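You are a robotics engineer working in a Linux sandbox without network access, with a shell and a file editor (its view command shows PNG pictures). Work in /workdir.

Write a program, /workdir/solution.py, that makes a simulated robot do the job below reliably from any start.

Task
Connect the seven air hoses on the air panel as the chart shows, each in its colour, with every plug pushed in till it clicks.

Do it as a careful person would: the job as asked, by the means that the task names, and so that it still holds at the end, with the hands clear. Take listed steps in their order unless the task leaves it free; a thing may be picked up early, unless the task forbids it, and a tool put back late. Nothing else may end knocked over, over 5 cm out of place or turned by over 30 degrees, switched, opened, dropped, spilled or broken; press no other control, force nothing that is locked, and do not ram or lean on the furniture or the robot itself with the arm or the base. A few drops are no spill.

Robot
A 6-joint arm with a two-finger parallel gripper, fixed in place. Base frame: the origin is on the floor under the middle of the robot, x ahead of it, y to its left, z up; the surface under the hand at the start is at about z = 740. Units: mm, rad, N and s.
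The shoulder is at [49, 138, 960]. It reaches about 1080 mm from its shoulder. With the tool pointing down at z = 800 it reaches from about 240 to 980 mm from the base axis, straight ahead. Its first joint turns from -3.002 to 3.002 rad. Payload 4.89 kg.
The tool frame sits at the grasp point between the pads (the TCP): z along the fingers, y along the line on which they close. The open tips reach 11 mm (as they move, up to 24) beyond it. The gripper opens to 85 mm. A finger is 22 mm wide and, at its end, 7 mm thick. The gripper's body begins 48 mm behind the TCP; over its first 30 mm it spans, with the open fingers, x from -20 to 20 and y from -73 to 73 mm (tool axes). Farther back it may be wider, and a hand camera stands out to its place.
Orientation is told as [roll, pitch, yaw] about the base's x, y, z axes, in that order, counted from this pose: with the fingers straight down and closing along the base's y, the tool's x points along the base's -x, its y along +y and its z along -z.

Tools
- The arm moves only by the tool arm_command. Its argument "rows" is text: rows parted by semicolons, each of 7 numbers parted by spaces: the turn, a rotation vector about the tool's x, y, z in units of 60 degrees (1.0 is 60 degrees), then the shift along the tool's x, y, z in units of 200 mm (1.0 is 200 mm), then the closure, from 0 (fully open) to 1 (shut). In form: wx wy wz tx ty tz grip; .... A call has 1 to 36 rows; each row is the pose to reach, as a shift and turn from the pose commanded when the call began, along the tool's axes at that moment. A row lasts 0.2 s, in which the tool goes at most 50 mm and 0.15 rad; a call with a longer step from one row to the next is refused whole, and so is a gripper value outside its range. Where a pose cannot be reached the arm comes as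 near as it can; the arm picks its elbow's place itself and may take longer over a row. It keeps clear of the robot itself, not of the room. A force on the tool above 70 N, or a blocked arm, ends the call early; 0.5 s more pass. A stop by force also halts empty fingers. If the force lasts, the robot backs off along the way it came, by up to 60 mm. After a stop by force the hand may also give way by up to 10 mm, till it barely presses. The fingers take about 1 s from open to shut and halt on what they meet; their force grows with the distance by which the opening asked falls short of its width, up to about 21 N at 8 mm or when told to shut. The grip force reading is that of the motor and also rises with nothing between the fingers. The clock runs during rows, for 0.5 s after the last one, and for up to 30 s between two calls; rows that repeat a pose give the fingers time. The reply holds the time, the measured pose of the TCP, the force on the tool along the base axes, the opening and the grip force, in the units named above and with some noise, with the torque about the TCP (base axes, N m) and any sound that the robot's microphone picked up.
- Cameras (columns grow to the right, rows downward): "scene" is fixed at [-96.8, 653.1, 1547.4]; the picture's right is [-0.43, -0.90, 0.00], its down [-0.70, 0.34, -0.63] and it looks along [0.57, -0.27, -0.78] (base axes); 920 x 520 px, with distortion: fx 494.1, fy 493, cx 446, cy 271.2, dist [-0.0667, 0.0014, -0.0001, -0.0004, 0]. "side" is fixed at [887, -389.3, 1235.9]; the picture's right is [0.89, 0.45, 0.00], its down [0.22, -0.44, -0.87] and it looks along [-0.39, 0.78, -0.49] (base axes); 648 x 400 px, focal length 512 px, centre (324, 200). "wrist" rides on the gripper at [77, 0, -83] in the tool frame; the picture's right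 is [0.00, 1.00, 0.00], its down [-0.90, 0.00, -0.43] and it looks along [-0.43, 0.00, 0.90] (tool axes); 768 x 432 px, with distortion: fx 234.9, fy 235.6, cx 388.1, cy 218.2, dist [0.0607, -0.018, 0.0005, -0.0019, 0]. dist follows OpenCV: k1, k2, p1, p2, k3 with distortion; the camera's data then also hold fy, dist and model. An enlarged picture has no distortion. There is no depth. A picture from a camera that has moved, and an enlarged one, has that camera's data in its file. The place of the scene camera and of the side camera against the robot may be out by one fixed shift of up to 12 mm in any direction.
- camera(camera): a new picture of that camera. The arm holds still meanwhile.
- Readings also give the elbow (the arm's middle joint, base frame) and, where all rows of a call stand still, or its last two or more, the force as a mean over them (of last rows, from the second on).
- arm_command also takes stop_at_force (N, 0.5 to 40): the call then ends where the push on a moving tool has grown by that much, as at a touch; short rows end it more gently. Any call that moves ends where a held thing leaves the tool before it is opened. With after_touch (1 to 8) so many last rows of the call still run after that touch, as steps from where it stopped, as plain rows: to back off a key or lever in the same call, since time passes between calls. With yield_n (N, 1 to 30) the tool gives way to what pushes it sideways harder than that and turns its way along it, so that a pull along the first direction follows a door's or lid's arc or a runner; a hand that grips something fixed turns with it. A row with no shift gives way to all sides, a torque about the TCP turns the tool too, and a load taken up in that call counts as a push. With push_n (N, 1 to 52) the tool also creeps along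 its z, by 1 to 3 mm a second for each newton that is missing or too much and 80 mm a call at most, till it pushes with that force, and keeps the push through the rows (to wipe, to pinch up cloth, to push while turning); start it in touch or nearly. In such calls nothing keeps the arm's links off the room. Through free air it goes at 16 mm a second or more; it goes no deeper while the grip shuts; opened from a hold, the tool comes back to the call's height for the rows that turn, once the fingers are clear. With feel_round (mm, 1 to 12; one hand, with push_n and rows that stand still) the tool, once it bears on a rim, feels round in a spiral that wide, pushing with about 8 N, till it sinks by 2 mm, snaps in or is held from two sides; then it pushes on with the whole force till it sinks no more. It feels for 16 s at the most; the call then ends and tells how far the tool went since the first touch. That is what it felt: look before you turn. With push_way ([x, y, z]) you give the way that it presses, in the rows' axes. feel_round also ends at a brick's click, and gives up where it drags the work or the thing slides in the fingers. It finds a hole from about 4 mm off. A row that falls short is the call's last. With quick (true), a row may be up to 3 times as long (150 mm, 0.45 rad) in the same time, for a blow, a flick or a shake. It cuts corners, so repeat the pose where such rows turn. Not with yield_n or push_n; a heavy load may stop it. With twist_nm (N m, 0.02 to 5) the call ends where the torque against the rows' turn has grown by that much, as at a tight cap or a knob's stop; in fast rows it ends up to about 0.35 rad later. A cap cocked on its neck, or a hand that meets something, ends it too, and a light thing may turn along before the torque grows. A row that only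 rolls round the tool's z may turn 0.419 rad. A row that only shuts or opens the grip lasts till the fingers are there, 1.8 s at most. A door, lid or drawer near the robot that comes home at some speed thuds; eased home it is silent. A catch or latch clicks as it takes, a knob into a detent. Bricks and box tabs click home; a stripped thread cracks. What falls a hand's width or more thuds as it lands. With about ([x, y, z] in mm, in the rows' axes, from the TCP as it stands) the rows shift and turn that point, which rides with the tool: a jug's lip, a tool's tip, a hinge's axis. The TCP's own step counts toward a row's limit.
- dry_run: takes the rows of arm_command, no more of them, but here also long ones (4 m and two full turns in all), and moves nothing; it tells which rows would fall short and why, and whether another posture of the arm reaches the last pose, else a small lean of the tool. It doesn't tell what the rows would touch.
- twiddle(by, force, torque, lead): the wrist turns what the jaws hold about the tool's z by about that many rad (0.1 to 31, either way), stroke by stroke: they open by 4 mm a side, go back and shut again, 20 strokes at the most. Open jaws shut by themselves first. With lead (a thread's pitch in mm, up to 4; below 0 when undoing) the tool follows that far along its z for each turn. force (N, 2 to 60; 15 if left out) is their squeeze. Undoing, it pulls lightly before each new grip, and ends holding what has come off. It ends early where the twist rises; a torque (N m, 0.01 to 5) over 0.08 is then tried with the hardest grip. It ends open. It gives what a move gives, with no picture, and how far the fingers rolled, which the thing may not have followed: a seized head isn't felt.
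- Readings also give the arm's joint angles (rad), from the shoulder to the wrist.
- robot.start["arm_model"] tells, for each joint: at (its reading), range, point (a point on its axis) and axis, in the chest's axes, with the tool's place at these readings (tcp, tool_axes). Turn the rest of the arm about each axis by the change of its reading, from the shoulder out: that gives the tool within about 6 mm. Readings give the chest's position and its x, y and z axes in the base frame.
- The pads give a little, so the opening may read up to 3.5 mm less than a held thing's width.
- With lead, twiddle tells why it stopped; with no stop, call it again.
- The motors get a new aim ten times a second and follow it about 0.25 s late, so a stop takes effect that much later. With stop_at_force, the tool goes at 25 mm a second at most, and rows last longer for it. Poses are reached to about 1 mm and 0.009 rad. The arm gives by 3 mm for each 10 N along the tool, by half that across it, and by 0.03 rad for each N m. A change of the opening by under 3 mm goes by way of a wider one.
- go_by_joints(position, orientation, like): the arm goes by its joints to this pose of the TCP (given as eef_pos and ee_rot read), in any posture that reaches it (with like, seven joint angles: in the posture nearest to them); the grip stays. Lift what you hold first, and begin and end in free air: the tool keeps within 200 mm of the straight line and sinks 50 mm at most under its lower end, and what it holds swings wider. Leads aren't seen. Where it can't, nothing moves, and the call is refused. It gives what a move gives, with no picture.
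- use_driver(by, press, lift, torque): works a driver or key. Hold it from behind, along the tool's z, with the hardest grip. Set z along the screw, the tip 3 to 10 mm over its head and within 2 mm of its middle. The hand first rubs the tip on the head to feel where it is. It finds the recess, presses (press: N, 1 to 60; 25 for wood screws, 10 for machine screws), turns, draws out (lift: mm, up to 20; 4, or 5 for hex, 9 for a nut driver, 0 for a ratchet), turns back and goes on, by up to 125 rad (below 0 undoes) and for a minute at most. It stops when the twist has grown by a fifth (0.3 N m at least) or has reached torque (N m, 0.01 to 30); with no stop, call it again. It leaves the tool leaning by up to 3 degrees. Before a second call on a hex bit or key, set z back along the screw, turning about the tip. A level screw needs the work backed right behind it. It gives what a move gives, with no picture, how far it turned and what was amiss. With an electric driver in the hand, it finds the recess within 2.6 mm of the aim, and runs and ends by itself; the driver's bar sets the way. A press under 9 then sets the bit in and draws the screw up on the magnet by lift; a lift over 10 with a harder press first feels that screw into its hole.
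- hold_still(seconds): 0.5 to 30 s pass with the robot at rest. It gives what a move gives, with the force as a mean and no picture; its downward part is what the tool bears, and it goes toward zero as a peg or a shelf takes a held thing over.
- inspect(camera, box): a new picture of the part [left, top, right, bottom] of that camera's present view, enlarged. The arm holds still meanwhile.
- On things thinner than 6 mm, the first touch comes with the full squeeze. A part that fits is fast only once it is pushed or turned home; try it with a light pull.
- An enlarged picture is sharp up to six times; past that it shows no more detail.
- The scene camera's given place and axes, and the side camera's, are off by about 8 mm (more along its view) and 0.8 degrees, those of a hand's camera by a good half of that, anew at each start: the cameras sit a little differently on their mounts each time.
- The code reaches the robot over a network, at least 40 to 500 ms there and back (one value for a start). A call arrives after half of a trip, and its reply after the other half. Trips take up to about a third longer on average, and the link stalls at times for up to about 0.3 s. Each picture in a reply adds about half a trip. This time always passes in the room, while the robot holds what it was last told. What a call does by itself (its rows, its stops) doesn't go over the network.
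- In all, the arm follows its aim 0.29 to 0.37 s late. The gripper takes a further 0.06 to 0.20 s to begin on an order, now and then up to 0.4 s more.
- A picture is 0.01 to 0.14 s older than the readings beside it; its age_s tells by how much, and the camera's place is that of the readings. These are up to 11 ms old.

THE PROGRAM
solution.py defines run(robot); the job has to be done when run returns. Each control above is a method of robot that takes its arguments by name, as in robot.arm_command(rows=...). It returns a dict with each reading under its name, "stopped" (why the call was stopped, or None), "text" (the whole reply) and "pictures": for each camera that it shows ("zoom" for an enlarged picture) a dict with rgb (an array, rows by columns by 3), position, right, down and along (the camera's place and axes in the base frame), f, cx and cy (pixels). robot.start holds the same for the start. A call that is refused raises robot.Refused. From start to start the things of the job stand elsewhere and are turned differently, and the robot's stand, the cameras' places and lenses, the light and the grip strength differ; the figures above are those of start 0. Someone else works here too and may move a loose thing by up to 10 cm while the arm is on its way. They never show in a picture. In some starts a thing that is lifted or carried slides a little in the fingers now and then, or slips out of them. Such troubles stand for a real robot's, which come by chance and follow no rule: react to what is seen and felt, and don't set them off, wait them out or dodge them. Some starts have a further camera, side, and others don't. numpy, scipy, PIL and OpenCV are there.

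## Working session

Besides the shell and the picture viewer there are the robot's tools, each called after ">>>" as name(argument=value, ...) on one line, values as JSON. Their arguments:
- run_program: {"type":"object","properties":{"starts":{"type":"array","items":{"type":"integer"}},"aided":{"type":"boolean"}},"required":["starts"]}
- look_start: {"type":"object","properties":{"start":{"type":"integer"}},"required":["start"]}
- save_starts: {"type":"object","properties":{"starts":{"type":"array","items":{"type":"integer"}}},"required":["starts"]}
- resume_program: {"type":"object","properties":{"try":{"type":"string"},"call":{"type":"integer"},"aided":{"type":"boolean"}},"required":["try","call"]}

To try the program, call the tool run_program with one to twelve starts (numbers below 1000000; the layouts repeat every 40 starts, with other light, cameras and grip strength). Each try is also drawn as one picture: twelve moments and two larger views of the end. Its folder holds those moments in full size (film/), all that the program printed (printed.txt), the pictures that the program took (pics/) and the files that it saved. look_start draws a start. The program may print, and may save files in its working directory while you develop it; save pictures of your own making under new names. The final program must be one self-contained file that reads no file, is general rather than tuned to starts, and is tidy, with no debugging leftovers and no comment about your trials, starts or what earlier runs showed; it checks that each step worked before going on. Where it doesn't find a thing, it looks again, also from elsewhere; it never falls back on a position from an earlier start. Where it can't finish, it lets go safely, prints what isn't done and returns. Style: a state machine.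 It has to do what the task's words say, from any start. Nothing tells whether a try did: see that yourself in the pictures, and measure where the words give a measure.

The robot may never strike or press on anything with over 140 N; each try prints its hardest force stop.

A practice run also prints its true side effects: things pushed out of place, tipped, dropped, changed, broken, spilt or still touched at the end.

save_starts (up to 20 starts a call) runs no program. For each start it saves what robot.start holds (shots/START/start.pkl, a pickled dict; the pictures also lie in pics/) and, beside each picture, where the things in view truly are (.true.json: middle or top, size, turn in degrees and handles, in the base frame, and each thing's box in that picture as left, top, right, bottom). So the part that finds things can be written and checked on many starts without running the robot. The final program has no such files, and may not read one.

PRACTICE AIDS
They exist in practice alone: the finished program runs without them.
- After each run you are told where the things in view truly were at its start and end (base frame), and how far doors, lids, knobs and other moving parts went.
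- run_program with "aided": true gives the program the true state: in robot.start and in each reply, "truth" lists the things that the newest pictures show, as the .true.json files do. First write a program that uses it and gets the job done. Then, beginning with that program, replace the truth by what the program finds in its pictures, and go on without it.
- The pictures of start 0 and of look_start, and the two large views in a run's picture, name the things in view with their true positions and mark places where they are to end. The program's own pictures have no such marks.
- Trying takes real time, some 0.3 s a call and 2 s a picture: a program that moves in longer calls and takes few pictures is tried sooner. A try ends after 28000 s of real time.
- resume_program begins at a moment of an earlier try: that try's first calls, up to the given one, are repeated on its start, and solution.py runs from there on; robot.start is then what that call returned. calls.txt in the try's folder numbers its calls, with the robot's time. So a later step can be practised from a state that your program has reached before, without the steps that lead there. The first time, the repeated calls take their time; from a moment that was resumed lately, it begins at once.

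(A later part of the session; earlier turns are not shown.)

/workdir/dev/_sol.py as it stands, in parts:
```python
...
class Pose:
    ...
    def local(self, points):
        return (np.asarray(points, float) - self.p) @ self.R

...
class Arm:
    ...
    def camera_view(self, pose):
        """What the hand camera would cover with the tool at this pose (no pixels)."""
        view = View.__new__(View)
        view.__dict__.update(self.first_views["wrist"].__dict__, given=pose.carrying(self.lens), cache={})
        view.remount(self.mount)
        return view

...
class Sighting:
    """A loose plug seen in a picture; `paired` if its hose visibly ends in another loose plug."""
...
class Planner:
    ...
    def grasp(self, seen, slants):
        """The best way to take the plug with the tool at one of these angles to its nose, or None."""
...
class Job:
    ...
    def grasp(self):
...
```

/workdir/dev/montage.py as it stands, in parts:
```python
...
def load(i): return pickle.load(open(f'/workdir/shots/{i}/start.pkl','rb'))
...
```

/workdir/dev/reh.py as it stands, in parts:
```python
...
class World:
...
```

```bash
cd /workdir && cat src/g_job.py
```

```text
# ------------------------------------------------------------------ the job

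# Where a loose hose is laid out, along u, to be taken up anew.
LAY_BYS = [(-290, -130), (-290, -50), (-250, -220), (-100, -245)]
SAFE_SPOTS = [(-300, -60), (-310, -120), (300, -70), (310, -120)]
# Parts of the bench to search: u, v and radius.
ZONES = [(-320, -50, 240), (300, -70, 230), (0, -150, 220), (-330, 170, 200), (330, 130, 200),
         (-540, -80, 220), (500, -100, 200)]
# Views that calibrate the hand camera: target (u, v), distance, bearing and zenith in degrees.
CALIBRATION_VIEWS = [((0, -70), 330, -90, 15), ((0, -70), 300, -90, 45), ((-30, -60), 260, -170, 40),
                     ((-70, -60), 190, -130, 18), ((70, -60), 190, -70, 25), ((30, -60), 260, -30, 35)]
# Where to try a plug that meets a socket's rim: toward the hand and to its side.
POKES = [(0, 0), (2, 0), (-2, 0), (1, 1.7), (-1, -1.7), (-1, 1.7), (1, -1.7), (4, 0), (-4, 0), (6, 0), (-6, 0)]
TRIES_PER_HOSE = 10


class State(Enum):
    FIND_PANEL = auto()
    CALIBRATE = auto()
    READ_CHART = auto()
    NEXT_HOSE = auto()
    SEARCH = auto()
    SIGHT = auto()
    GRASP = auto()
    MOVE_HOSE = auto()
    CARRY = auto()
    INSERT = auto()
    RELEASE = auto()
    NOTE_END = auto()
    RECOVER = auto()
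    LET_GO = auto()
    FINISH = auto()
    DONE = auto()


class Setback(Exception):
    """A step didn't work."""


class Job:
    """The state machine. Each state is the method of its name and returns the next state."""

    def __init__(self, robot):
        self.arm = Arm(robot)
        self.room = self.planner = None
        self.waiting = []
        self.link = self.expected = self.seen = self.hold = self.side = None
        self.bad_places = []
        self.setbacks, self.failed = 0, None

    def run(self, state=State.FIND_PANEL):
        while state is not State.DONE:
            state = self.step(state)

    def step(self, state):
        try:
            return getattr(self, state.name.lower())()
        except (Setback, self.arm.robot.Refused) as trouble:
            print(f"{state.name}: {trouble}")
            self.setbacks, self.failed = self.setbacks + 1, state
            return State.RECOVER

    # ---- helpers

    @property
    def tether(self):
        """The socket that the hose in work is plugged into at one end only, or None."""
        seated = self.room.seated(self.link)
        return seated[0] if len(seated) == 1 else None

    @property
    def target(self):
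        return self.link.letter if self.link.number in self.room.plugged else self.link.number

    @property
    def bearing(self):
        """Where to look from: from the front, and from elsewhere after each setback."""
        return np.radians(-90 + (0, 0, 35, -35, 65, -65)[self.setbacks % 6])

    def on_panel(self, u, v):
        """The point of the panel or the bench at (u, v)."""
        point = self.room.panel.apply([u, v, 0])
        return np.r_[point[:2], self.room.surface(point)[0]]

    def go(self, *poses, **options):
        if not self.arm.move(*poses, **options):
            raise Setback("the arm was stopped on its way")
        if self.hold and self.arm.gap < 10:
            raise Setback("the plug slipped out of the fingers")

    def travel(self, goal, gap=None, dangling=False, speed=220.0, rest=1):
        widest = max(self.arm.gap, gap or 0)
        route = self.planner.route(goal, widest, self.hold, dangling)
        if route is None:
            raise Setback("there is no clear way")
        self.go(*route, gap=gap, speed=speed, rest=rest)

    def view_from(self, target, distance, zenith, bearing=-np.pi / 2):
        """Brings the hand camera to see the target. False if the arm can't get there."""
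        for pose in itertools.islice(self.planner.viewpoints(target, distance, zenith, bearing), 3):
            route = self.planner.route(pose, self.arm.gap)
            if route is not None:
                self.go(*route, rest=1)
                if self.arm.gap < FULL_GAP - 5:
                    self.arm.grip(FULL_GAP)
                return True
        return False

    def picture_of(self, middle, radius):
        return self.arm.picture([middle + heading(a) * radius for a in np.arange(8) * np.pi / 4], 10)

    def shunned(self, place):
        """How often the hand has failed to take a plug here."""
        return sum(np.linalg.norm(place - bad) < 35 for bad in self.bad_places)

    def best_grasp(self, seen):
        """A grasp that suits the socket, else one that at least lets the plug be moved, or None."""
        grasp = self.planner.grasp(seen, self.planner.plugging_slants(self.target))
        if grasp is None and (grasp := self.planner.grasp(seen, MOVING_SLANTS)):
            grasp.plugs_in = False
        return grasp

    def candidates(self, view):
        """The loose plugs in the picture that can belong to the hose in work."""
        found = loose_plugs(view, self.link.colour, self.room)
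        for other in self.room.half_joined():
            if other is not self.link and other.colour == self.link.colour:
                reach = np.linalg.norm(self.link.free - other.free) / 2 if self.tether else 80
                found = [seen for seen in found if np.linalg.norm(seen.plug.p - other.free) > reach]
        if self.tether:
            return [seen for seen in found if not seen.paired
                    and np.linalg.norm(seen.plug.p - self.room.outlet(self.tether)) < HOSE_LENGTH + 10]
        return found

    # ---- states

    def find_panel(self):
        score, panel = max((find_panel(view) for view in self.arm.first_views.values()), key=lambda f: f[0])
        self.room = Room(panel)
        self.planner = Planner(self.arm, self.room)
        self.view_from(panel.apply([0, -20, 40]), 450, 0.3)
        view = self.arm.picture()
        score, self.room.panel = refind_panel(view, panel, 70, 6)
        bar = self.room.panel.apply(grid(np.arange(-180, 180, 5), np.arange(-58, -42, 3), 35))
        white = np.median(view.sample(view.rgb, bar).reshape(-1, 3), axis=0) + 1
        self.arm.gains = view.gains = (white.mean() / white).astype(np.float32)
        view.cache.clear()
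        self.room.chart = find_chart(view, self.room.panel)
        return State.CALIBRATE

    def calibrate(self):
        """Measures the sockets from several sides; that places both the panel and the hand camera."""
        room, sightings, errors = self.room, [], []
        for (u, v), distance, bearing, zenith in CALIBRATION_VIEWS:
            if not self.view_from(room.panel.apply([u, v, 42]), distance, np.radians(zenith), np.radians(bearing)):
                continue
            view = self.arm.picture([room.socket(name) for name in SOCKETS], 25)
            if not sightings:
                room.panel = refind_panel(view, room.panel, 20, 3)[1]
            pixels = {name: measure_socket(view, room.socket(name), 9) for name in SOCKETS}
            sightings += [(view, name, pixel) for name, pixel in pixels.items() if pixel is not None]
            if len(sightings) >= 5:
                room.panel, self.arm.mount, errors = fit_panel(sightings, room.panel, self.arm.mount)
        if len(errors) < 25 or np.median(errors) > 0.6:
            raise Setback("the sockets were not measured well enough")
        return State.READ_CHART

    def read_chart(self):
        room = self.room
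        for distance, zenith, bearing in ((430, 45, -90), (380, 55, -110), (380, 35, -70), (520, 40, -90)):
            middle = chart_face(room.chart).apply([0, 120, 0]) if room.chart else room.panel.apply([50, 200, 110])
            if not self.view_from(middle, distance, np.radians(zenith), np.radians(bearing)):
                continue
            view = self.arm.picture(middle, 210)
            chart = find_chart(view, room.panel)
            room.chart = chart or room.chart
            links = chart and read_links(view, chart)
            if links:
                room.links, self.waiting = links, work_order(links)
                return State.NEXT_HOSE
        raise Setback("the chart could not be read")

    def next_hose(self):
        if not self.waiting:
            return State.FINISH
        self.link, self.setbacks = self.waiting.pop(0), 0
        self.room.rebuild()
        if self.tether:
            self.expected = self.link.free
            return State.SIGHT
        return State.SEARCH

    def search(self):
        if self.setbacks >= TRIES_PER_HOSE:
            return State.NEXT_HOSE
        zones = ZONES
        if self.tether:
            zones = sorted((zone for zone in zones if np.hypot(*(zone[:2] - SOCKETS[self.tether][:2])) < zone[2] + 260),
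                           key=lambda zone: np.linalg.norm(self.on_panel(*zone[:2]) - self.expected))
        for zone in zones:
            middle = self.on_panel(*zone[:2])
            if not self.view_from(middle, 390, 0.3 + 0.15 * (self.setbacks % 3), self.bearing):
                continue
            options = [(self.best_grasp(seen), seen) for seen in self.candidates(self.picture_of(middle, zone[2]))]
            options = [(grasp.cost + 20 * (not grasp.plugs_in) + 12 * self.shunned(seen.plug.p)
                        + np.linalg.norm(seen.plug.p - middle) / 20, seen)
                       for grasp, seen in options if grasp]
            if options:
                self.expected = min(options, key=lambda option: option[0])[1].plug.p
                return State.SIGHT
        raise Setback(f"no {self.link.colour} plug was found that the hand can take")

    def sight(self):
        """A close look, from the side, at where the plug should be."""
        found = self.view_from(self.expected, 250, np.radians(42), self.bearing) and self.candidates(
            self.picture_of(self.expected, 110))
        if not found:
            raise Setback("the plug is not where it was expected")
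        self.seen = min(found, key=lambda seen: np.linalg.norm(seen.plug.p - self.expected))
        self.link.free = self.seen.plug.p
        return State.GRASP

    def grasp(self):
        arm, seen = self.arm, self.seen
        self.expected = seen.plug.p
        self.bad_places.append(seen.plug.p)
        self.room.rebuild(in_work=self.link)
        grasp = self.best_grasp(seen)
        for _ in range(2):
            if grasp is None:
                break
            self.travel(grasp.stand_off(), gap=grasp.gap)
            seen = locate_plug(self.seen, arm.picture(seen.plug.p, 55), self.link.colour, self.room)
            if seen is None:
                raise Setback("the plug is no longer where it was seen")
            grasp = self.best_grasp(seen)
            if grasp and turn_between(grasp.pose, arm.aim) < 0.35:
                break
        if grasp is None:
            raise Setback("the hand can't get at the plug")
        if turn_between(grasp.pose, arm.aim) >= 0.35:
            self.travel(grasp.stand_off(), gap=grasp.gap)
        self.go(grasp.stand_off(25), gap=grasp.gap, speed=100)
        shift = arm.home_in(grasp.pose, -grasp.pose.R[:, 2], (12, 4), UP * FINGER_TIP)
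        if shift is None:
            raise Setback("the hand met something on its way to the plug")
        self.go(grasp.pose.shifted(shift), speed=20)
        arm.grip(0)
        if not 11.5 < arm.gap < 18:
            raise Setback("the fingers missed the plug")
        self.bad_places.pop()
        held = arm.pose.seeing(seen.plug)
        self.hold = Hold(Pose(held.p * [1, 0, 1], axes_from(held.R[:, 2] * [1, 0, 1], -UP)), self.tether)
        self.side = self.planner.lean(self.hold, self.target)[1] if grasp.plugs_in else None
        return State.MOVE_HOSE if self.side is None else State.CARRY

    def lift(self):
        poses = self.planner.lifting(self.hold)
        if poses is None:
            raise Setback("there is no room to lift the hose")
        self.go(*poses, speed=130)

    def lay_out(self, path):
        self.travel(path[0], dangling=True, speed=150, rest=6)
        self.go(*path[1:], speed=100)

    def move_hose(self):
        """Lays the plug down where the hand can take it anew, the way a socket needs."""
        arm, hold = self.arm, self.hold
        place, path = self.free_spot()
        if hold.tether:
            self.go(arm.aim.shifted(UP * 30), speed=60)
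            self.travel(path[0], speed=120)
        else:
            self.lift()
            self.lay_out(path)
        arm.move(path[-1].shifted(-UP * 24), speed=25, stop_at_force=8)
        self.open_hand(30)
        self.expected = self.link.free = place
        return State.SIGHT

    def free_spot(self):
        """A place to lay the held plug down, and the poses that lead to 25 mm above it."""
        hold, panel, options = self.hold, self.room.panel, []
        spots = [SOCKETS[hold.tether][:2] + heading(np.radians(a))[:2] * radius for a in range(-50, -151, -10)
                 for radius in (165, 235)] if hold.tether else LAY_BYS
        for k, spot in enumerate(spots):
            place = self.on_panel(*spot)
            nose = unit(level(place - self.room.socket(hold.tether))) if hold.tether else panel.R[:, 0]
            above = hold.tool_pose(place + UP * (BODY_RADIUS + 25), nose, UP)
            solid, soft = self.planner.clearance(above.shifted(-UP * 24), 30)
            under = self.room.surface(place + np.outer(range(-22, 27, 8), nose))
            if solid < -1 or np.ptp(under) > 1 or spot[1] < BENCH_FRONT + 40:
                continue
            cost = 3 * max(0.0, 30 - soft) + 80 * self.shunned(place)
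            if hold.tether:
                options.append((cost + np.linalg.norm(place - self.expected) / 10, k, place, [above]))
                continue
            for tilt in (0.0, 0.4, 0.7):
                path = self.planner.laying(hold, place - nose * 270, above, panel.R[:, 0] * tilt)
                if self.arm.kinematics.links(path[0], 25) is not None and np.isfinite(
                        self.planner.path_cost(path, self.arm.gap, hold)):
                    options.append((cost + 5 * tilt + k, k, place, path))
                    break
        if not options:
            raise Setback("there is no place to lay the plug down")
        return min(options)[2:]

    def carry(self):
        above = self.hold.tool_pose(self.room.socket(self.target) + UP * (NOSE_TIP + 14), -UP, self.side)
        if self.tether:
            self.go(self.arm.aim.shifted(UP * 30), speed=60)
            self.travel(above.shifted(UP * 12), speed=120)
        else:
            self.lift()
            self.link.free = self.expected = self.planner.landing(self.link)
            tail_forward = unit(np.cross(UP, self.expected - self.room.socket(self.target))) * np.radians(50)
            self.lay_out(self.planner.laying(self.hold, self.expected, above, tail_forward))
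        return State.INSERT

    def insert(self):
        """Tries the plug at the socket's middle, then round it, till it goes in and clicks."""
        mouth, heights = self.room.socket(self.target), [13, 6, 2.5]
        for toward, aside in POKES:
            spot = mouth + self.side * toward + np.cross(UP, self.side) * aside
            touch = self.hold.tool_pose(spot + UP * NOSE_TIP, -UP, self.side)
            sunk = self.press(touch, heights)
            if self.arm.clicked:
                return State.RELEASE
            self.go(touch.shifted(UP * max(4, 3 - sunk)), speed=40)
            if sunk > 15:
                break
            if toward == aside == 0 and 2 < abs(sunk) < 8:
                mouth = mouth - UP * (sunk - 1)
            heights = [5, 2.5]
        raise Setback("the plug didn't find the socket")

    def press(self, touch, heights):
        """Lowers the plug by way of the heights to `touch` and on, till it clicks or sticks.

        Returns how far past `touch` it got.
        """
        arm, tip = self.arm, on_axis(self.hold.plug, [NOSE_TIP])[0]
        heights, shift, arm.clicked = [*heights, -4], np.zeros(3), False
        while True:
            height = heights.pop(0)
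            self.go(touch.shifted(shift + UP * height), speed=55 if height > 0 else 20, rest=2 * (height < 3))
            error = touch.apply(tip) - arm.pose.apply(tip)
            sunk, push = error[2], arm.force[2]
            print("   press", height, np.round(self.room.panel.local(arm.pose.apply(tip)) - SOCKETS[self.target], 1), arm.force, arm.clicked)  # DEV
            if arm.clicked or push > (7 if sunk < 3 else 18) or sunk > 19 or height < -35:
                return sunk
            if height > 0 and push < 3:
                shift += error + UP * height
            if not heights:
                heights = [height - (4 if sunk > 2.2 and push < 12 else 2.5)]

    def open_hand(self, gap):
        """Lets go and backs off."""
        arm, self.hold = self.arm, None
        arm.grip(gap)
        if not arm.move(arm.aim.shifted(-arm.aim.R[:, 2] * RETREAT), speed=90):
            arm.move(arm.aim.shifted(UP * 40), speed=60)

    def release(self):
        self.room.plugged.add(self.target)
        self.room.rebuild()
        self.arm.move(self.arm.pose, speed=30)
        self.open_hand(24)
        return State.NOTE_END if self.tether and self.waiting[:1] != [self.link] else State.NEXT_HOSE

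    def note_end(self):
        """Looks where the free plug has come to lie, to know it later among the others."""
        self.sight()
        return State.NEXT_HOSE

    def recover(self):
        """Frees the hand, then tries again, or goes on to the next hose."""
        if self.link is None:
            return State.FIND_PANEL if self.setbacks < 4 else State.FINISH
        if self.failed is State.NOTE_END:
            return State.NEXT_HOSE
        if self.hold and self.arm.gap > 10:
            return State.LET_GO if self.failed is State.MOVE_HOSE else State.MOVE_HOSE
        if self.failed not in (State.SEARCH, State.SIGHT):
            self.open_hand(max(self.arm.gap, 28))
        return State.SEARCH

    def let_go(self):
        """Lowers the plug onto the bench, well away from its edge if the arm can get there."""
        arm, hold = self.arm, self.hold
        plug = arm.aim.carrying(hold.plug)
        if not hold.tether and plug.p[2] > self.room.panel.p[2] + 100:
            for spot in sorted(SAFE_SPOTS, key=lambda spot: np.linalg.norm(self.on_panel(*spot) - plug.p)):
                above = hold.tool_pose(self.on_panel(*spot) + UP * 120, self.room.panel.R[:, 1], UP)
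                route = self.planner.route(above, arm.gap, hold)
                if route and arm.move(*route, speed=100):
                    break
        plug = arm.aim.carrying(hold.plug)
        drop = min(plug.p[2] - self.room.surface(plug.p)[0], self.planner.clearance(arm.aim, arm.gap)[0] + 10)
        arm.move(arm.aim.shifted(-UP * max(drop, 0)), speed=25, stop_at_force=6)
        self.open_hand(30)
        self.expected = plug.p
        return State.SEARCH

    def finish(self):
        for link in self.room.links:
            if len(self.room.seated(link)) < 2:
                print(f"Not done: {link.colour} hose {link.number}-{link.letter}")
        if not self.room.links:
            print("Not done: any hose; the panel or its chart could not be made out")
        elif not self.view_from(self.on_panel(0, -70), 420, 0.3):
            self.arm.move(self.arm.aim.shifted(UP * 80))
        return State.DONE


def run(robot):
    Job(robot).run()
```

```bash
cd /workdir; ls dev; cat dev/mk.py; cat dev/reh.py; cat dev/reh.sh; cat dev/state.py; cat dev/lg.py; cat dev/ed.py; cat dev/build.py
```

```text
X0.pkl
_sol.py
base.py
build.py
calib.py
calls.py
ed.py
hook.py
lay.py
lg.py
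lg.sh
lib.py
m2.py
mk.py
mod.py
montage.py
panels.pkl
plugs_true.pkl
py
reh.py
reh.sh
state.py
t.py
t_cal.py
t_cal2.py
t_det.py
t_panel.py
tile.py
tri0.py
why.py
x_cal.py
x_dry.py
x_run.py
import sys; sys.path.insert(0,'/workdir/dev'); import mod
opt=eval('dict(%s)'%(sys.argv[1] if len(sys.argv)>1 else ''))
src=mod.source(); i=src.find('\ndef run(robot):')
s=(src[:i] if i>0 else src)+open('/workdir/dev/hook.py').read()+'\nOPT=%r\n'%opt+open('/workdir/dev/x_run.py').read()
for f in sys.argv[2:]: s+=open(f).read()
open('/workdir/solution.py','w').write(s); compile(s,'solution.py','exec')
"""offline kinematic rehearsal: reh.py first last [seed] [wild]"""
from lay import *
import time,io,contextlib
UP=S.UP
class World:
    class Refused(Exception): pass
    def __init__(s,i,seed,wild):
        s.start=L(f'/workdir/shots/{i}/start.pkl'); s.rng=rng=np.random.default_rng(seed*100+i); s.job=j=S.Job(s); w=world(i)
        j.room=w.room; j.planner=S.Planner(j.arm,j.room); P=s.P=j.room.panel
        j.room.chart=S.Pose(P.apply([rng.uniform(40,130),rng.uniform(85,115),0]),P.R)
        s.aim=j.arm.aim; s.gap=85.; s.t=0; s.held=None; s.notes=[]; s.plugs=[]; s.seated={}
        for c,u,v,yaw in (('yellow',-295,-238,0),('red',-295,-150,0),('blue',-275,-65,0),('yellow',-250,105,0),('blue',280,-215,180),('yellow',290,-115,180),('blue',290,-15,180)):
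            m=np.array([u+rng.uniform(-20,20),v+rng.uniform(-8,8),7]); a=np.radians(yaw+rng.uniform(-15,15))
            if wild and rng.random()<0.3:
                m2=m+S.heading(rng.uniform(0,7))*100
                if m2[1]>-235 and abs(m2[0])>250: m=m2; a+=rng.uniform(-wild,wild)
            pair=[dict(c=c,pose=S.plug_pose(P.apply(m+S.heading(a+np.pi/2)*22*k),P.R@S.heading(a))) for k in (-1,1)]
            pair[0]['o'],pair[1]['o']=pair[1],pair[0]; s.plugs+=pair
    def arm_command(s,rows,**kw):
        base=s.aim; j=s.job; text=''; prev=base
        for row in rows.split(';'):
            r=np.array(row.split(),float); p=S.Pose(base.apply(r[3:6]*200),base.R@S.turn(r[:3],np.pi/3))
            if np.linalg.norm(p.p-prev.p)>50.01 or S.turn_between(p,prev)>0.1501: raise s.Refused('step')
            prev=p; s.t+=0.2; c=j.planner.clearance(p,s.gap,spare=0)[0]
            if c<-3: s.notes.append((s.state,'reach' if c<-500 else 'hit'))
        s.aim=p; s.t+=1; want=85*(1-r[6])
        if want<5 and not s.held:
            tip=p.apply([0,0,22]); near=min(s.plugs,key=lambda q:np.linalg.norm(q['pose'].p-tip))
            if np.linalg.norm(near['pose'].p-tip)<12: s.held=near; s.inhand=p.seeing(near['pose']); s.z0=p.p[2]; s.zmax=0
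        if s.held:
            h=s.held; h['pose']=p.carrying(s.inhand); tip=h['pose'].apply([0,0,25]); s.zmax=max(s.zmax,p.p[2]-s.z0)
            for n in S.SOCKETS:
                d=tip-j.room.socket(n)
                if np.hypot(*d[:2])<2 and d[2]<-10 and 'in' not in h: text='heard: snap'; h['in']=n
            if want>20:
                s.held=None; o=h['o']
                if 'in' not in h: h['pose']=S.plug_pose(np.r_[h['pose'].p[:2],j.room.surface(h['pose'].p)[0]+7],S.level(h['pose'].R[:,2]))
                if 'in' not in o:
                    if 'in' in h: o['pose']=S.plug_pose(j.link.free+P_(s,[s.rng.uniform(-25,15),s.rng.uniform(0,20),10]),s.P.R@(S.heading(np.radians(s.rng.uniform(-125,-90)))-UP*s.rng.uniform(0,0.4)))
                    else: o['pose']=S.plug_pose(h['pose'].p-h['pose'].R[:,2]*300,-h['pose'].R[:,2])
        s.gap=16. if s.held else want
        return dict(eef_pos=p.p,ee_rot=Rot.from_matrix(p.R@S.TOOL_DOWN).as_euler('xyz'),finger_gap=s.gap,wrist_force=[0,0,0],text=text,stopped=None,clock=s.t)
def P_(s,v): return s.P.R@np.array(v,float)
def rehearse(i,seed,wild,verbose=False):
    w=World(i,seed,wild); j=w.job
    def picture(points=None,margin=0):
        v=j.arm.camera_view(j.arm.pose); v.cache={c:np.zeros((432,768),np.float32) for c in S.COLOURS}; v.box=None if points is None else (np.reshape(points,(-1,3)),margin); return v
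    def loose(view,colour,room):
        pts,m=view.box; c=pts.mean(0); r=np.linalg.norm(pts-c,axis=1).max()+m
        return [S.Sighting(q['pose'],view,1.0,'in' not in q['o']) for q in w.plugs if q['c']==colour and 'in' not in q and np.linalg.norm(q['pose'].p-c)<1.3*r and view.inside(view.project(q['pose'].p),10)]
    j.arm.picture=picture; S.loose_plugs=loose; S.locate_plug=lambda first,view,colour,room: S.Sighting(first.plug,view,1.0)
    S.socket_state=lambda view,room,name,*a: any(q.get('in')==name for q in w.plugs)
    j.room.links=[S.Link(*t) for t in (('1','D','blue'),('2','C','yellow'),('3','A','blue'),('4','B','yellow'),('5','F','yellow'),('6','E','blue'),('7','G','red'))]
    j.waiting=S.work_order(j.room.links); state=S.State.NEXT_HOSE; out=io.StringIO(); t=time.time(); moves=0; w.state='view'; n=0
    j.view_from(w.P.apply([50,200,110]),430,0.78)
    with contextlib.redirect_stdout(out):
        while state is not S.State.DONE and n<160:
            w.state=f'{state.name}{j.link and j.link.number}'; moves+=state is S.State.MOVE_HOSE; n+=1
            if verbose: print(w.state,w.P.local(j.arm.aim.p).round())
            new=j.step(state)
            if new is S.State.RECOVER: print('  ^',w.state,w.P.local(j.arm.aim.p).round())
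            state=new
    lines=[l for l in out.getvalue().splitlines() if 'press' not in l]
    print(i,w.P.local([49,138,0])[:2].round(),len(j.room.plugged),'t%.0f cpu%.0f moves%d'%(w.t,time.time()-t,moves),sorted(set(w.notes)),*(lines if verbose else [l[:48] for l in lines[:6]]),sep='\n' if verbose else ' ',flush=True)
    return w
if __name__=='__main__':
    a=[float(x) for x in sys.argv[1:]]+[0,0]
    for i in range(int(a[0]),int(a[1])): rehearse(i,int(a[2]),a[3],a[1]-a[0]==1)
#!/bin/bash
export OMP_NUM_THREADS=1 OPENBLAS_NUM_THREADS=1
cd /workdir; timeout 500 dev/py dev/reh.py 0 20 $1 $2 > /tmp/r1.txt 2>&1 & sleep 1; timeout 500 dev/py dev/reh.py 20 40 $1 $2 > /tmp/r2.txt 2>&1; wait; cat /tmp/r1.txt /tmp/r2.txt > /tmp/r.txt; echo clean: $(grep -c ' 14 t.*\[\]$' /tmp/r.txt); grep -v ' 14 t.*\[\]$' /tmp/r.txt | cut -c1-250
import sys,pickle; sys.path.insert(0,'/workdir/dev')
from lib import *
import mod; S=mod.load()
class U(pickle.Unpickler):
    def persistent_load(s,i): return getattr(S,i[1]) if i[0]=='cls' else None if i[0]=='robot' else np.zeros(i[1],i[2]) if i[0]=='zeros' else S.State[i[1]]
def job(run,name): return U(open(glob.glob(f'/workdir/runs/{run}/st/{name}*.pkl')[0],'rb')).load()[0]
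def pose(r): return S.Pose(np.array(r['eef_pos']),Rot.from_euler('xyz',r['ee_rot']).as_matrix()@S.TOOL_DOWN)
import sys,re
# condensed log: lg.py run [from_call] [to_call] [v]
d=sys.argv[1]; lo=int(sys.argv[2]) if len(sys.argv)>2 else 0; hi=int(sys.argv[3]) if len(sys.argv)>3 else 10**9; verbose=len(sys.argv)>4
n=0; out=[]; pk=[]
def flush():
    global pk
    if pk: out.append('   pokes %d: '%len(pk)+' '.join(pk[:14])); pk=[]
last=None
for l in open(f'/workdir/runs/{d}/log.txt'):
    l=l.rstrip(); m=re.match(r'\[(\d+)\]',l)
    if m: n=int(m[1])
    if not lo<=n<=hi: continue
    if l.startswith('   press') and not verbose:
        v=re.findall(r'-?\d+\.?\d*',l); h=float(v[0])
        e='%s/%.0f%s'%(v[3],float(v[6]),'!' if 'True' in l else '')
        if last is None or h>last or not pk: pk.append(e)
        else: pk[-1]=e
        last=h; continue
    flush(); last=None
    if not verbose and re.match(r'\[.*(NEXT_HOSE|SIGHT|RELEASE|INSERT|RECOVER)',l): continue
    l=re.sub(r'real=\d+ ','',l); l=re.sub(r'held \[.*\] ','',l)
    if l.startswith('   located') and not verbose and out: out[-1]+=' >'+l[10:].replace("'",''); continue
    out.append(l[:170])
flush(); print('\n'.join(out[:int(__import__('os').environ.get('N',60))]))
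def sub(p,a,b):
    p='/workdir/'+p; s=open(p).read(); assert s.count(a)==1,(p,s.count(a),a); open(p,'w').write(s.replace(a,b))
def cut(p,a,b,new=''):
    p='/workdir/'+p; s=open(p).read(); i=s.index(a); j=s.index(b,i) if b else len(s); open(p,'w').write(s[:i]+new+s[j:])
A,B,C,D,E,F,G=['src/'+n+'.py' for n in ('a_geom','b_panel','c_arm','d_plugs','e_room','f_plan','g_job')]
import sys; sys.path.insert(0,'/workdir/dev'); import mod
s=mod.source()
for f in sys.argv[1:]: s+=open(f).read()
open('/workdir/solution.py','w').write(s)
compile(s,'solution.py','exec')
```

```bash
cd /workdir && ls runs; du -sh runs; df -h /workdir | tail -1; cat dev/harness.py 2>/dev/null | head -150
```

```text
003_start0
004_start0
005_start0
006_start0
007_start0
008_start0
008_start24
008_start28
008_start35
008_start8
008_start9
009_start0
009_start9
010_start0
010_start24
010_start28
010_start35
011_start0
012_start0
012_start24
012_start28
012_start35
013_start35
014_start0
014_start35
015_start0
016_start0
017_start35
018_start0
018_start35
681M	runs
/dev/vda        252G  2.3G   79G   3% /
```

```bash
cd /workdir && cat dev/hook.py dev/x_run.py dev/lay.py dev/lib.py dev/why.py; cat dev/t_det.py; ls runs/018_start0 runs/018_start0/st | head -80
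```

```text
# ---- dev only
import pickle as _pk, time as _t
class _Rec:
    def __init__(s,robot): s._r=robot; s.start=robot.start; s.Refused=robot.Refused; s.n=0; s.f=open('replies.pkl','wb'); _pk.dump(('start',{},s._slim(robot.start)),s.f); s.t0=_t.time()
    def _slim(s,r):
        r=dict(r)
        if r.get('pictures'): r['pictures']={k:{**p,'rgb':cv2.imencode('.jpg',p['rgb'],[cv2.IMWRITE_JPEG_QUALITY,96,cv2.IMWRITE_JPEG_SAMPLING_FACTOR,cv2.IMWRITE_JPEG_SAMPLING_FACTOR_444])[1]} for k,p in r['pictures'].items()}
        return r
    def __getattr__(s,name):
        def call(**kw):
            r=getattr(s._r,name)(**kw); s.n+=1; _pk.dump((name,kw,s._slim(r)),s.f); s.f.flush(); return r
        return call

import io as _io, os as _os, traceback as _tb
class _P(_pk.Pickler):
    def persistent_id(s,o):
        if isinstance(o,type) and globals().get(o.__name__) is o and o.__module__==Pose.__module__: return ('cls',o.__name__)
        if isinstance(o,_Rec): return ('robot',)
        if isinstance(o,np.ndarray) and o.size>100000: return ('zeros',o.shape,o.dtype.str)
        if isinstance(o,State): return ('state',o.name)
class _U(_pk.Unpickler):
    def persistent_load(s,i): return globals()[i[1]] if i[0]=='cls' else s.robot if i[0]=='robot' else np.zeros(i[1],i[2]) if i[0]=='zeros' else State[i[1]]
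def _watch(job,tag,uv=(0,-80),size=330):
    r=job.arm.robot
    for cam in OPT.get('cams',('side','scene')):
        if cam not in job.arm.first_views: continue
        v=job.arm.first_views[cam]; c=job.room.panel.apply([*uv,90]); px=v.project(c); h=size*v.pixels_per_mm(c); hy=h*v.size[1]/v.size[0]
        box=[int(max(0,px[0]-h)),int(max(0,px[1]-hy)),int(min(v.size[0],px[0]+h)),int(min(v.size[1],px[1]+hy))]
        try: cv2.imwrite(f'w{r.n:03d}_{tag}_{cam}.jpg',r.inspect(camera=cam,box=box)['pictures']['zoom']['rgb'][:,:,::-1])
        except Exception as e: print('watch',e)
def _pl(job,plug): return '(%.1f %.1f %.1f) yaw %.0f pitch %.0f'%(*job.room.panel.local(plug.p),np.degrees(wrap(azimuth(plug.R[:,2])-job.room.panel.yaw)),-np.degrees(np.arcsin(plug.R[2,2])))
def run(robot):
    import sys
    out=sys.stdout; sys.stdout=open('log.txt','w',buffering=1)
    np.set_printoptions(suppress=True,precision=2,linewidth=160)
    robot=_Rec(robot)
    if OPT.get('resume'):
        u=_U(open(OPT['resume'],'rb')); u.robot=robot; job,state,robot.n=u.load()
        for k,v in Job(type('R',(),{'start':_pk.load(open('/workdir/shots/0/start.pkl','rb'))})).__dict__.items(): job.__dict__.setdefault(k,v)
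    else: job,state=Job(robot),State.FIND_PANEL
    _os.makedirs('st',exist_ok=True)
    for name in ('locate_plug',):
        def wrapped(*a,_f=globals()[name]):
            s=_f(*a); print('   located',s and (_pl(job,s.plug),round(s.match,2))); return s
        globals()[name]=wrapped
    steps=0; trouble=0
    try:
        if 'exp' in globals(): exp(job); state=State.DONE
        while state is not State.DONE:
            print(f'[{robot.n}] t={job.arm.reply["clock"]:.0f} real={_t.time()-robot.t0:.0f} {state.name} {job.link and job.link.number+job.link.letter}',
                  _pl(job,job.seen.plug)+' m%.2f'%job.seen.match if state is State.GRASP else ('held %s slant %.0f gap %.1f'%(job.hold.plug.p,np.degrees(np.arccos(job.hold.plug.R[2,2])),job.arm.gap) if job.hold else ''))
            if state.name in OPT.get('watch',()) and job.room: _watch(job,state.name)
            for v in list(job.arm.first_views.values())+([job.seen.view] if job.seen else []): v.cache.clear()
            if state.name in ('NEXT_HOSE','SIGHT','CARRY','INSERT','RECOVER','MOVE_HOSE','FINISH','CHECK','SEARCH'):
                with open(f'st/{robot.n:03d}_{state.name}.pkl','wb') as f: _P(f).dump((job,state,robot.n))
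            if state.name in ('CARRY','INSERT') and OPT.get('inhand'): job.arm.picture(job.arm.pose.apply(job.hold.plug.p),32)
            if state is State.NEXT_HOSE and len(job.room.plugged)>=OPT.get('plugs',99): break
            steps+=1
            if steps>OPT.get('steps',999): break
            state=job.step(state)
            if state is State.NEXT_HOSE and job.link and job.tether and job.link.free is not None: print('   free',job.room.panel.local(job.link.free).round())
            trouble+=state is State.RECOVER
            if trouble>OPT.get('trouble',3) or _t.time()-robot.t0>OPT.get('real',1500):
                print('dev stop'); OPT['steps']=0
    except Exception: print(_tb.format_exc()); print(_tb.format_exc()[-400:],file=out)
    sys.stdout=out
    print('plugged',''.join(sorted(job.room.plugged)),'clock',job.arm.reply['clock'],'real %.0f'%(_t.time()-robot.t0))
from state import *
_P=pickle.load(open('/workdir/dev/panels.pkl','rb'))
class FakeRobot:
    Refused=Exception
    def __init__(s,i): s.start=L(f'/workdir/shots/{i}/start.pkl')
def world(i):
    j=S.Job(FakeRobot(i)); sc,p,yaw=max((_P[i,c] for c in ('scene','side','wrist')),key=lambda t:t[0])
    j.room=S.Room(S.upright(*p,np.radians(-45))); j.planner=S.Planner(j.arm,j.room)
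    j.room.chart=S.Pose(j.room.panel.apply([45,95,0]),j.room.panel.R)
    return j
def held(slant,along=0.0,bite=7):
    a=np.radians(slant); nose=np.array([np.sin(a),0,np.cos(a)]); top=np.array([np.cos(a),0,-np.sin(a)])
    if slant<60: along=8.5-11*np.sin(a)
    p=np.array([0,0,24.])-nose*along+top*(bite-11*abs(np.cos(a)))
    return S.Hold(S.Pose(p,S.axes_from(nose,-S.UP)))
import pickle,cv2,numpy as np,sys,json,glob
sys.path.insert(0,'/workdir/dev')
from scipy.optimize import least_squares
from scipy.spatial.transform import Rotation as Rot
from tile import tile
np.set_printoptions(suppress=True,precision=2,linewidth=160)
def L(f): return pickle.load(open(f,'rb'))
def cam(p,e=None):
    Rc=np.array([p['right'],p['down'],p['along']]).T; pos=np.array(p['position'])
    if e is not None: pos=pos+Rc@e[:3]; Rc=Rc@Rot.from_rotvec(e[3:6]/100).as_matrix()
    return pos,Rc
def proj(p,X,e=None):
    pos,Rc=cam(p,e); d=(X-pos)@Rc; x=d[...,0]/d[...,2];y=d[...,1]/d[...,2]
    k=p.get('dist',[0]*5); r=x*x+y*y; g=1+k[0]*r+k[1]*r*r
    return np.stack([p['f']*(x*g+2*k[2]*x*y+k[3]*(r+2*x*x))+p['cx'],p.get('fy',p['f'])*(y*g+k[2]*(r+2*y*y)+2*k[3]*x*y)+p['cy']],-1)
def plane(p,o,ax,ay,xs,ys,e=None):
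    gx,gy=np.meshgrid(xs,ys); uv=proj(p,o+gx[...,None]*ax+gy[...,None]*ay,e).astype(np.float32)
    return cv2.remap(np.ascontiguousarray(p['rgb'][:,:,::-1]),uv[...,0],uv[...,1],cv2.INTER_LINEAR)
def grid(im,xs,ys,step=20):
    for v in range(-1000,1000,step):
        if min(xs)<=v<=max(xs):
            i=int(np.argmin(abs(xs-v))); ov=im.copy(); cv2.line(ov,(i,0),(i,len(ys)),(0,255,0),1); im=cv2.addWeighted(ov,.35,im,.65,0); cv2.putText(im,str(v),(i-8,12),0,.35,(0,0,255),1)
        if min(ys)<=v<=max(ys):
            i=int(np.argmin(abs(ys-v))); ov=im.copy(); cv2.line(ov,(0,i),(len(xs),i),(0,255,0),1); im=cv2.addWeighted(ov,.35,im,.65,0); cv2.putText(im,str(v),(0,i+4),0,.35,(0,0,255),1)
    return im
def replies(run):
    f=open(f'/workdir/runs/{run}/replies.pkl','rb'); out=[]
    while True:
        try: n,kw,r=pickle.load(f)
        except Exception: return out
        for p in (r.get('pictures') or {}).values(): p['rgb']=cv2.imdecode(p['rgb'],1)
        out.append((n,kw,r))
def pics(run): return [(i,list(r['pictures'].values())[0]) for i,(n,kw,r) in enumerate(replies(run)) if n in('inspect','camera')]
from reh import *
def why(k,pose):
    middle, radial, across, link = k.wrist(pose.p, pose.R[:, 2]); second = middle - link * k.link; first = second - across * k.offset
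    out, rise = (first - k.base) @ radial, first[2] - k.base[2]; span = np.hypot(out, rise)
    if span>k.upper+k.fore: return 'far %.0f'%span
    bend = np.arccos(np.clip((span ** 2 - k.upper ** 2 - k.fore ** 2) / (2 * k.upper * k.fore),-1,1))
    lift = np.arctan2(out, rise) - np.arctan2(k.fore * np.sin(bend), k.upper + k.fore * np.cos(bend))
    pitch = lift + bend - np.arctan2(-link[2], link @ radial)
    return '%s out %.0f span %.0f zc %.2f lift %.2f bend %.2f pitch %.2f roll %.2f'%('ok ' if k.links(pose,3) is not None else 'BAD',out,span,pose.R[:,2]@across,lift,bend,S.wrap(pitch-1.8)+1.8,k.roll(pose))
import sys; sys.path.insert(0,'/workdir/dev')
from calib import *
D=get()
for st,(V,panel,start) in D.items():
    room=S.Room(panel)
    for name,v in (('scene',S.View(start['pictures']['scene'])),('w0',V[0]),('full',V[-3]),('zoom',V[-2])):
        t=time.time(); c=S.find_chart(v,panel)
        if c is None: print(st,name,None); continue
        l=S.read_links(v,c)
        print(st,name,panel.local(c.p),round(np.degrees(S.wrap(c.yaw-panel.yaw)),1),l and ' '.join(a+b+c[0] for a,b,c in l),round(time.time()-t,1))
        room.chart=c
    for v in (V[-1],V[-4]):
      for col in S.COLOURS:
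        t=time.time(); f=S.loose_plugs(v,col,room)
        print('  ',col,round(time.time()-t,1),' '.join('(%.0f %.0f %.1f y%.0f p%.0f m%.2f %d)'%(*panel.local(s.plug.p),np.degrees(S.wrap(S.azimuth(s.plug.R[:,2])-panel.yaw)),np.degrees(np.arcsin(s.plug.R[2,2])),s.match,s.paired) for s in f))
runs/018_start0:
calls.txt
film
film.png
log.txt
pics
printed.txt
replies.pkl
solution.py
st
w016_NEXT_HOSE_side.jpg
w017_NEXT_HOSE_scene.jpg
w043_NEXT_HOSE_side.jpg
w044_NEXT_HOSE_scene.jpg
w048_RECOVER_side.jpg
w049_RECOVER_scene.jpg
w080_NEXT_HOSE_side.jpg
w081_NEXT_HOSE_scene.jpg
w095_RECOVER_side.jpg
w096_RECOVER_scene.jpg
w097_RECOVER_side.jpg
w098_RECOVER_scene.jpg
w133_NEXT_HOSE_side.jpg
w134_NEXT_HOSE_scene.jpg
w160_NEXT_HOSE_side.jpg
w161_NEXT_HOSE_scene.jpg
w194_NEXT_HOSE_side.jpg
w195_NEXT_HOSE_scene.jpg
w196_RECOVER_side.jpg
w197_RECOVER_scene.jpg
w224_NEXT_HOSE_side.jpg
w225_NEXT_HOSE_scene.jpg
w226_RECOVER_side.jpg
w227_RECOVER_scene.jpg

runs/018_start0/st:
018_NEXT_HOSE.pkl
018_SEARCH.pkl
020_SIGHT.pkl
029_CARRY.pkl
033_INSERT.pkl
045_NEXT_HOSE.pkl
045_SIGHT.pkl
050_RECOVER.pkl
050_SEARCH.pkl
052_SIGHT.pkl
063_CARRY.pkl
065_INSERT.pkl
082_NEXT_HOSE.pkl
082_SEARCH.pkl
085_SIGHT.pkl
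094_CARRY.pkl
097_MOVE_HOSE.pkl
097_RECOVER.pkl
099_RECOVER.pkl
104_SEARCH.pkl
107_SIGHT.pkl
116_CARRY.pkl
120_INSERT.pkl
135_NEXT_HOSE.pkl
135_SEARCH.pkl
137_SIGHT.pkl
146_CARRY.pkl
150_INSERT.pkl
162_NEXT_HOSE.pkl
162_SIGHT.pkl
172_CARRY.pkl
174_INSERT.pkl
196_NEXT_HOSE.pkl
196_SIGHT.pkl
198_RECOVER.pkl
198_SEARCH.pkl
201_SIGHT.pkl
212_CARRY.pkl
214_INSERT.pkl
226_NEXT_HOSE.pkl
226_SEARCH.pkl
228_RECOVER.pkl
```

```bash
cd /workdir && dev/py dev/reh.py 29 30 | tail -60
```

```text
CARRY3 [   0. -226.   27.]
INSERT3 [-168. -122.  109.]
RELEASE3 [-168. -122.   71.]
NEXT_HOSE3 [-168. -162.   93.]
SIGHT4 [-168. -162.   93.]
GRASP4 [  69. -297.  159.]
CARRY4 [  73. -224.   28.]
INSERT4 [-126. -123.  109.]
RELEASE4 [-126. -123.   71.]
NEXT_HOSE4 [-126. -163.   93.]
SIGHT1 [-126. -163.   93.]
GRASP1 [ -94. -284.  159.]
CARRY1 [ -92. -215.   29.]
INSERT1 [  30. -122.  109.]
RELEASE1 [  30. -122.   71.]
NEXT_HOSE1 [  30. -162.   93.]
SEARCH2 [  30. -162.   93.]
SEARCH: no yellow plug was found that the hand can take
  ^ SEARCH2 [ 500. -195.  281.]
RECOVER2 [ 500. -195.  281.]
SEARCH2 [ 500. -195.  281.]
SEARCH: no yellow plug was found that the hand can take
  ^ SEARCH2 [ 500. -179.  286.]
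RECOVER2 [ 500. -179.  286.]
SEARCH2 [ 500. -179.  286.]
SEARCH: no yellow plug was found that the hand can take
  ^ SEARCH2 [ 511. -220.  271.]
RECOVER2 [ 511. -220.  271.]
SEARCH2 [ 511. -220.  271.]
SEARCH: no yellow plug was found that the hand can take
  ^ SEARCH2 [ 446. -178.  281.]
RECOVER2 [ 446. -178.  281.]
SEARCH2 [ 446. -178.  281.]
SEARCH: no yellow plug was found that the hand can take
  ^ SEARCH2 [ 507. -178.  286.]
RECOVER2 [ 507. -178.  286.]
SEARCH2 [ 507. -178.  286.]
SEARCH: no yellow plug was found that the hand can take
  ^ SEARCH2 [ 391. -151.  271.]
RECOVER2 [ 391. -151.  271.]
SEARCH2 [ 391. -151.  271.]
SEARCH: no yellow plug was found that the hand can take
  ^ SEARCH2 [ 500. -195.  281.]
RECOVER2 [ 500. -195.  281.]
SEARCH2 [ 500. -195.  281.]
SEARCH: no yellow plug was found that the hand can take
  ^ SEARCH2 [ 500. -179.  286.]
RECOVER2 [ 500. -179.  286.]
SEARCH2 [ 500. -179.  286.]
SEARCH: no yellow plug was found that the hand can take
  ^ SEARCH2 [ 511. -220.  271.]
RECOVER2 [ 511. -220.  271.]
SEARCH2 [ 511. -220.  271.]
SEARCH: no yellow plug was found that the hand can take
  ^ SEARCH2 [ 446. -178.  281.]
RECOVER2 [ 446. -178.  281.]
SEARCH2 [ 446. -178.  281.]
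NEXT_HOSE2 [ 446. -178.  281.]
FINISH2 [ 446. -178.  281.]
Not done: yellow hose 2-C
```

```bash
cd /workdir && cat > /tmp/l29.py <<'EOF'
from why import *
import reh
w=World(29,0,0); j=w.job
for q in w.plugs: print(q['c'],w.P.local(q['pose'].p).round())
import json,glob
for f in glob.glob('/workdir/shots/29/pics/*.true.json')[:3]:
    t=json.load(open(f)); print(f)
    for o in (t if isinstance(t,list) else t.get('things',t)): 
        print('  ',str(o)[:200])
    break
q=[q for q in w.plugs if q['c']=='yellow']
v=j.arm.camera_view(j.arm.pose); v.cache={c:np.zeros((432,768),np.float32) for c in S.COLOURS}
for p in q:
    for sl in (S.NUMBER_SLANTS,S.MOVING_SLANTS):
        g=j.planner.grasp(S.Sighting(p['pose'],v,1),sl); print(w.P.local(p['pose'].p).round(),g and round(g.cost,1))
EOF
dev/py /tmp/l29.py; python3 - <<'EOF'
import pickle
d=pickle.load(open('/workdir/dev/plugs_true.pkl','rb')); print(type(d), list(d.items())[:1] if isinstance(d,dict) else d[:2])
EOF
```

```text
yellow [-298. -263.    7.]
yellow [-290. -220.    7.]
red [-316. -174.    7.]
red [-313. -130.    7.]
blue [-291.  -91.    7.]
blue [-297.  -47.    7.]
yellow [-241.   91.    7.]
yellow [-249.  134.    7.]
blue [ 281. -198.    7.]
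blue [ 289. -242.    7.]
yellow [ 282. -101.    7.]
yellow [ 292. -144.    7.]
blue [308.   4.   7.]
blue [308. -40.   7.]
/workdir/shots/29/pics/000_wrist.true.json
   {'name': 'blue air hose', 'centre': [415.0, 793.0, 744.0], 'corners': [[390.0, 847.0, 742.0], [364.0, 826.0, 743.0], [444.0, 723.0, 747.0], [479.0, 750.0, 747.0]], 'top_z': 748.0}
   {'name': 'blue hose plug', 'centre': [458.0, 705.0, 747.0], 'size': [14.0, 16.0, 47.0], 'yaw': 134.0, 'tilt': 90, 'foot_top_z': [740.0, 754.0]}
   {'name': 'blue hose plug', 'centre': [493.0, 733.0, 747.0], 'size': [14.0, 16.0, 47.0], 'yaw': 128.0, 'tilt': 90, 'foot_top_z': [740.0, 754.0]}
   {'name': 'yellow air hose', 'centre': [928.0, 217.0, 744.0], 'corners': [[978.0, 190.0, 743.0], [891.0, 283.0, 747.0], [860.0, 251.0, 747.0], [961.0, 166.0, 742.0]], 'top_z': 748.0, 'box': [451, 274, 
   {'name': 'yellow hose plug', 'centre': [844.0, 267.0, 747.0], 'size': [14.0, 16.0, 47.0], 'yaw': 142.0, 'tilt': 90, 'foot_top_z': [740.0, 754.0], 'box': [500, 261, 523, 277]}
   {'name': 'yellow hose plug', 'centre': [875.0, 299.0, 747.0], 'size': [14.0, 16.0, 47.0], 'yaw': 132.0, 'tilt': 90, 'foot_top_z': [740.0, 754.0], 'box': [514, 273, 535, 287]}
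   {'name': 'blue air hose', 'centre': [783.0, 162.0, 744.0], 'corners': [[754.0, 232.0, 747.0], [719.0, 205.0, 747.0], [809.0, 108.0, 742.0], [835.0, 130.0, 743.0]], 'top_z': 748.0, 'box': [431, 210, 50
   {'name': 'blue hose plug', 'centre': [705.0, 222.0, 747.0], 'size': [14.0, 16.0, 47.0], 'yaw': 133.0, 'tilt': 90, 'foot_top_z': [740.0, 754.0], 'box': [490, 194, 517, 212]}
   {'name': 'blue hose plug', 'centre': [739.0, 250.0, 747.0], 'size': [14.0, 16.0, 47.0], 'yaw': 130.0, 'tilt': 90, 'foot_top_z': [740.0, 754.0], 'box': [502, 212, 529, 229]}
   {'name': 'yellow air hose', 'centre': [322.0, 680.0, 745.0], 'corners': [[320.0, 741.0, 746.0], [283.0, 725.0, 747.0], [327.0, 603.0, 747.0], [368.0, 619.0, 747.0]], 'top_z': 747.0}
   {'name': 'yellow hose plug', 'centre': [335.0, 582.0, 747.0], 'size': [14.0, 16.0, 47.0], 'yaw': 87.0, 'tilt': 90, 'foot_top_z': [740.0, 754.0]}
   {'name': 'yellow hose plug', 'centre': [376.0, 598.0, 747.0], 'size': [14.0, 16.0, 47.0], 'yaw': 47.0, 'tilt': 90, 'foot_top_z': [740.0, 754.0]}
   {'name': 'yellow air hose', 'centre': [503.0, 861.0, 744.0], 'corners': [[480.0, 918.0, 743.0], [451.0, 891.0, 743.0], [534.0, 791.0, 747.0], [568.0, 820.0, 747.0]], 'top_z': 748.0}
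   {'name': 'yellow hose plug', 'centre': [549.0, 774.0, 747.0], 'size': [14.0, 16.0, 47.0], 'yaw': 140.0, 'tilt': 90, 'foot_top_z': [740.0, 754.0]}
   {'name': 'yellow hose plug', 'centre': [582.0, 803.0, 747.0], 'size': [14.0, 16.0, 47.0], 'yaw': 124.0, 'tilt': 90, 'foot_top_z': [740.0, 754.0]}
   {'name': 'blue air hose', 'centre': [992.0, 306.0, 744.0], 'corners': [[1052.0, 297.0, 743.0], [937.0, 360.0, 747.0], [916.0, 321.0, 747.0], [1037.0, 267.0, 742.0]], 'top_z': 748.0, 'box': [526, 296, 
[-298. -263.    7.] 1.6
[-298. -263.    7.] 1.6
[-290. -220.    7.] 1.6
[-290. -220.    7.] 1.6
[-241.   91.    7.] None
[-241.   91.    7.] None
[-249.  134.    7.] None
[-249.  134.    7.] None
[ 282. -101.    7.] None
[ 282. -101.    7.] 1.6
[ 292. -144.    7.] None
[ 292. -144.    7.] 1.6
<class 'dict'> [(0, [('blue', array([313.99743649, 577.66416127, 747.        ]), array([ 0.99988348, -0.0152654 ,  0.        ])), ('blue', array([317.99743649, 619.66416127, 747.        ]), array([ 0.99988348, -0.0152654 ,  0.        ])), ('yellow', array([713.90380563, 182.48302297, 747.        ]), array([-0.82255429,  0.56741014,  0.        ])), ('yellow', array([689.90380563, 144.48302297, 747.        ]), array([-0.82255429,  0.56741014,  0.        ])), ('blue', array([575.70549746,  61.79596164, 747.        ]), array([-0.69520466,  0.71799826,  0.        ])), ('blue', array([607.70549746,  91.79596164, 747.        ]), array([-0.69520466,  0.71799826,  0.        ])), ('yellow', array([173.46426801, 465.77301172, 747.        ]), array([ 0.88473945, -0.4648631 ,  0.        ])), ('yellow', array([187.46426801, 503.77301172, 747.        ]), array([ 0.88473945, -0.4648631 ,  0.        ])), ('yellow', array([514.54961807, 647.62273383, 747.        ]), array([ 0.97952809, -0.19896664,  0.        ])),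 ('yellow', array([523.54961807, 691.62273383, 747.        ]), array([ 0.97952809, -0.19896664,  0.        ])), ('blue', array([763.8013127, 205.7878597, 747.       ]), array([-0.64539488,  0.76308453,  0.        ])), ('blue', array([797.8013127, 230.7878597, 747.       ]), array([-0.64539488,  0.76308453,  0.        ]))])]
```

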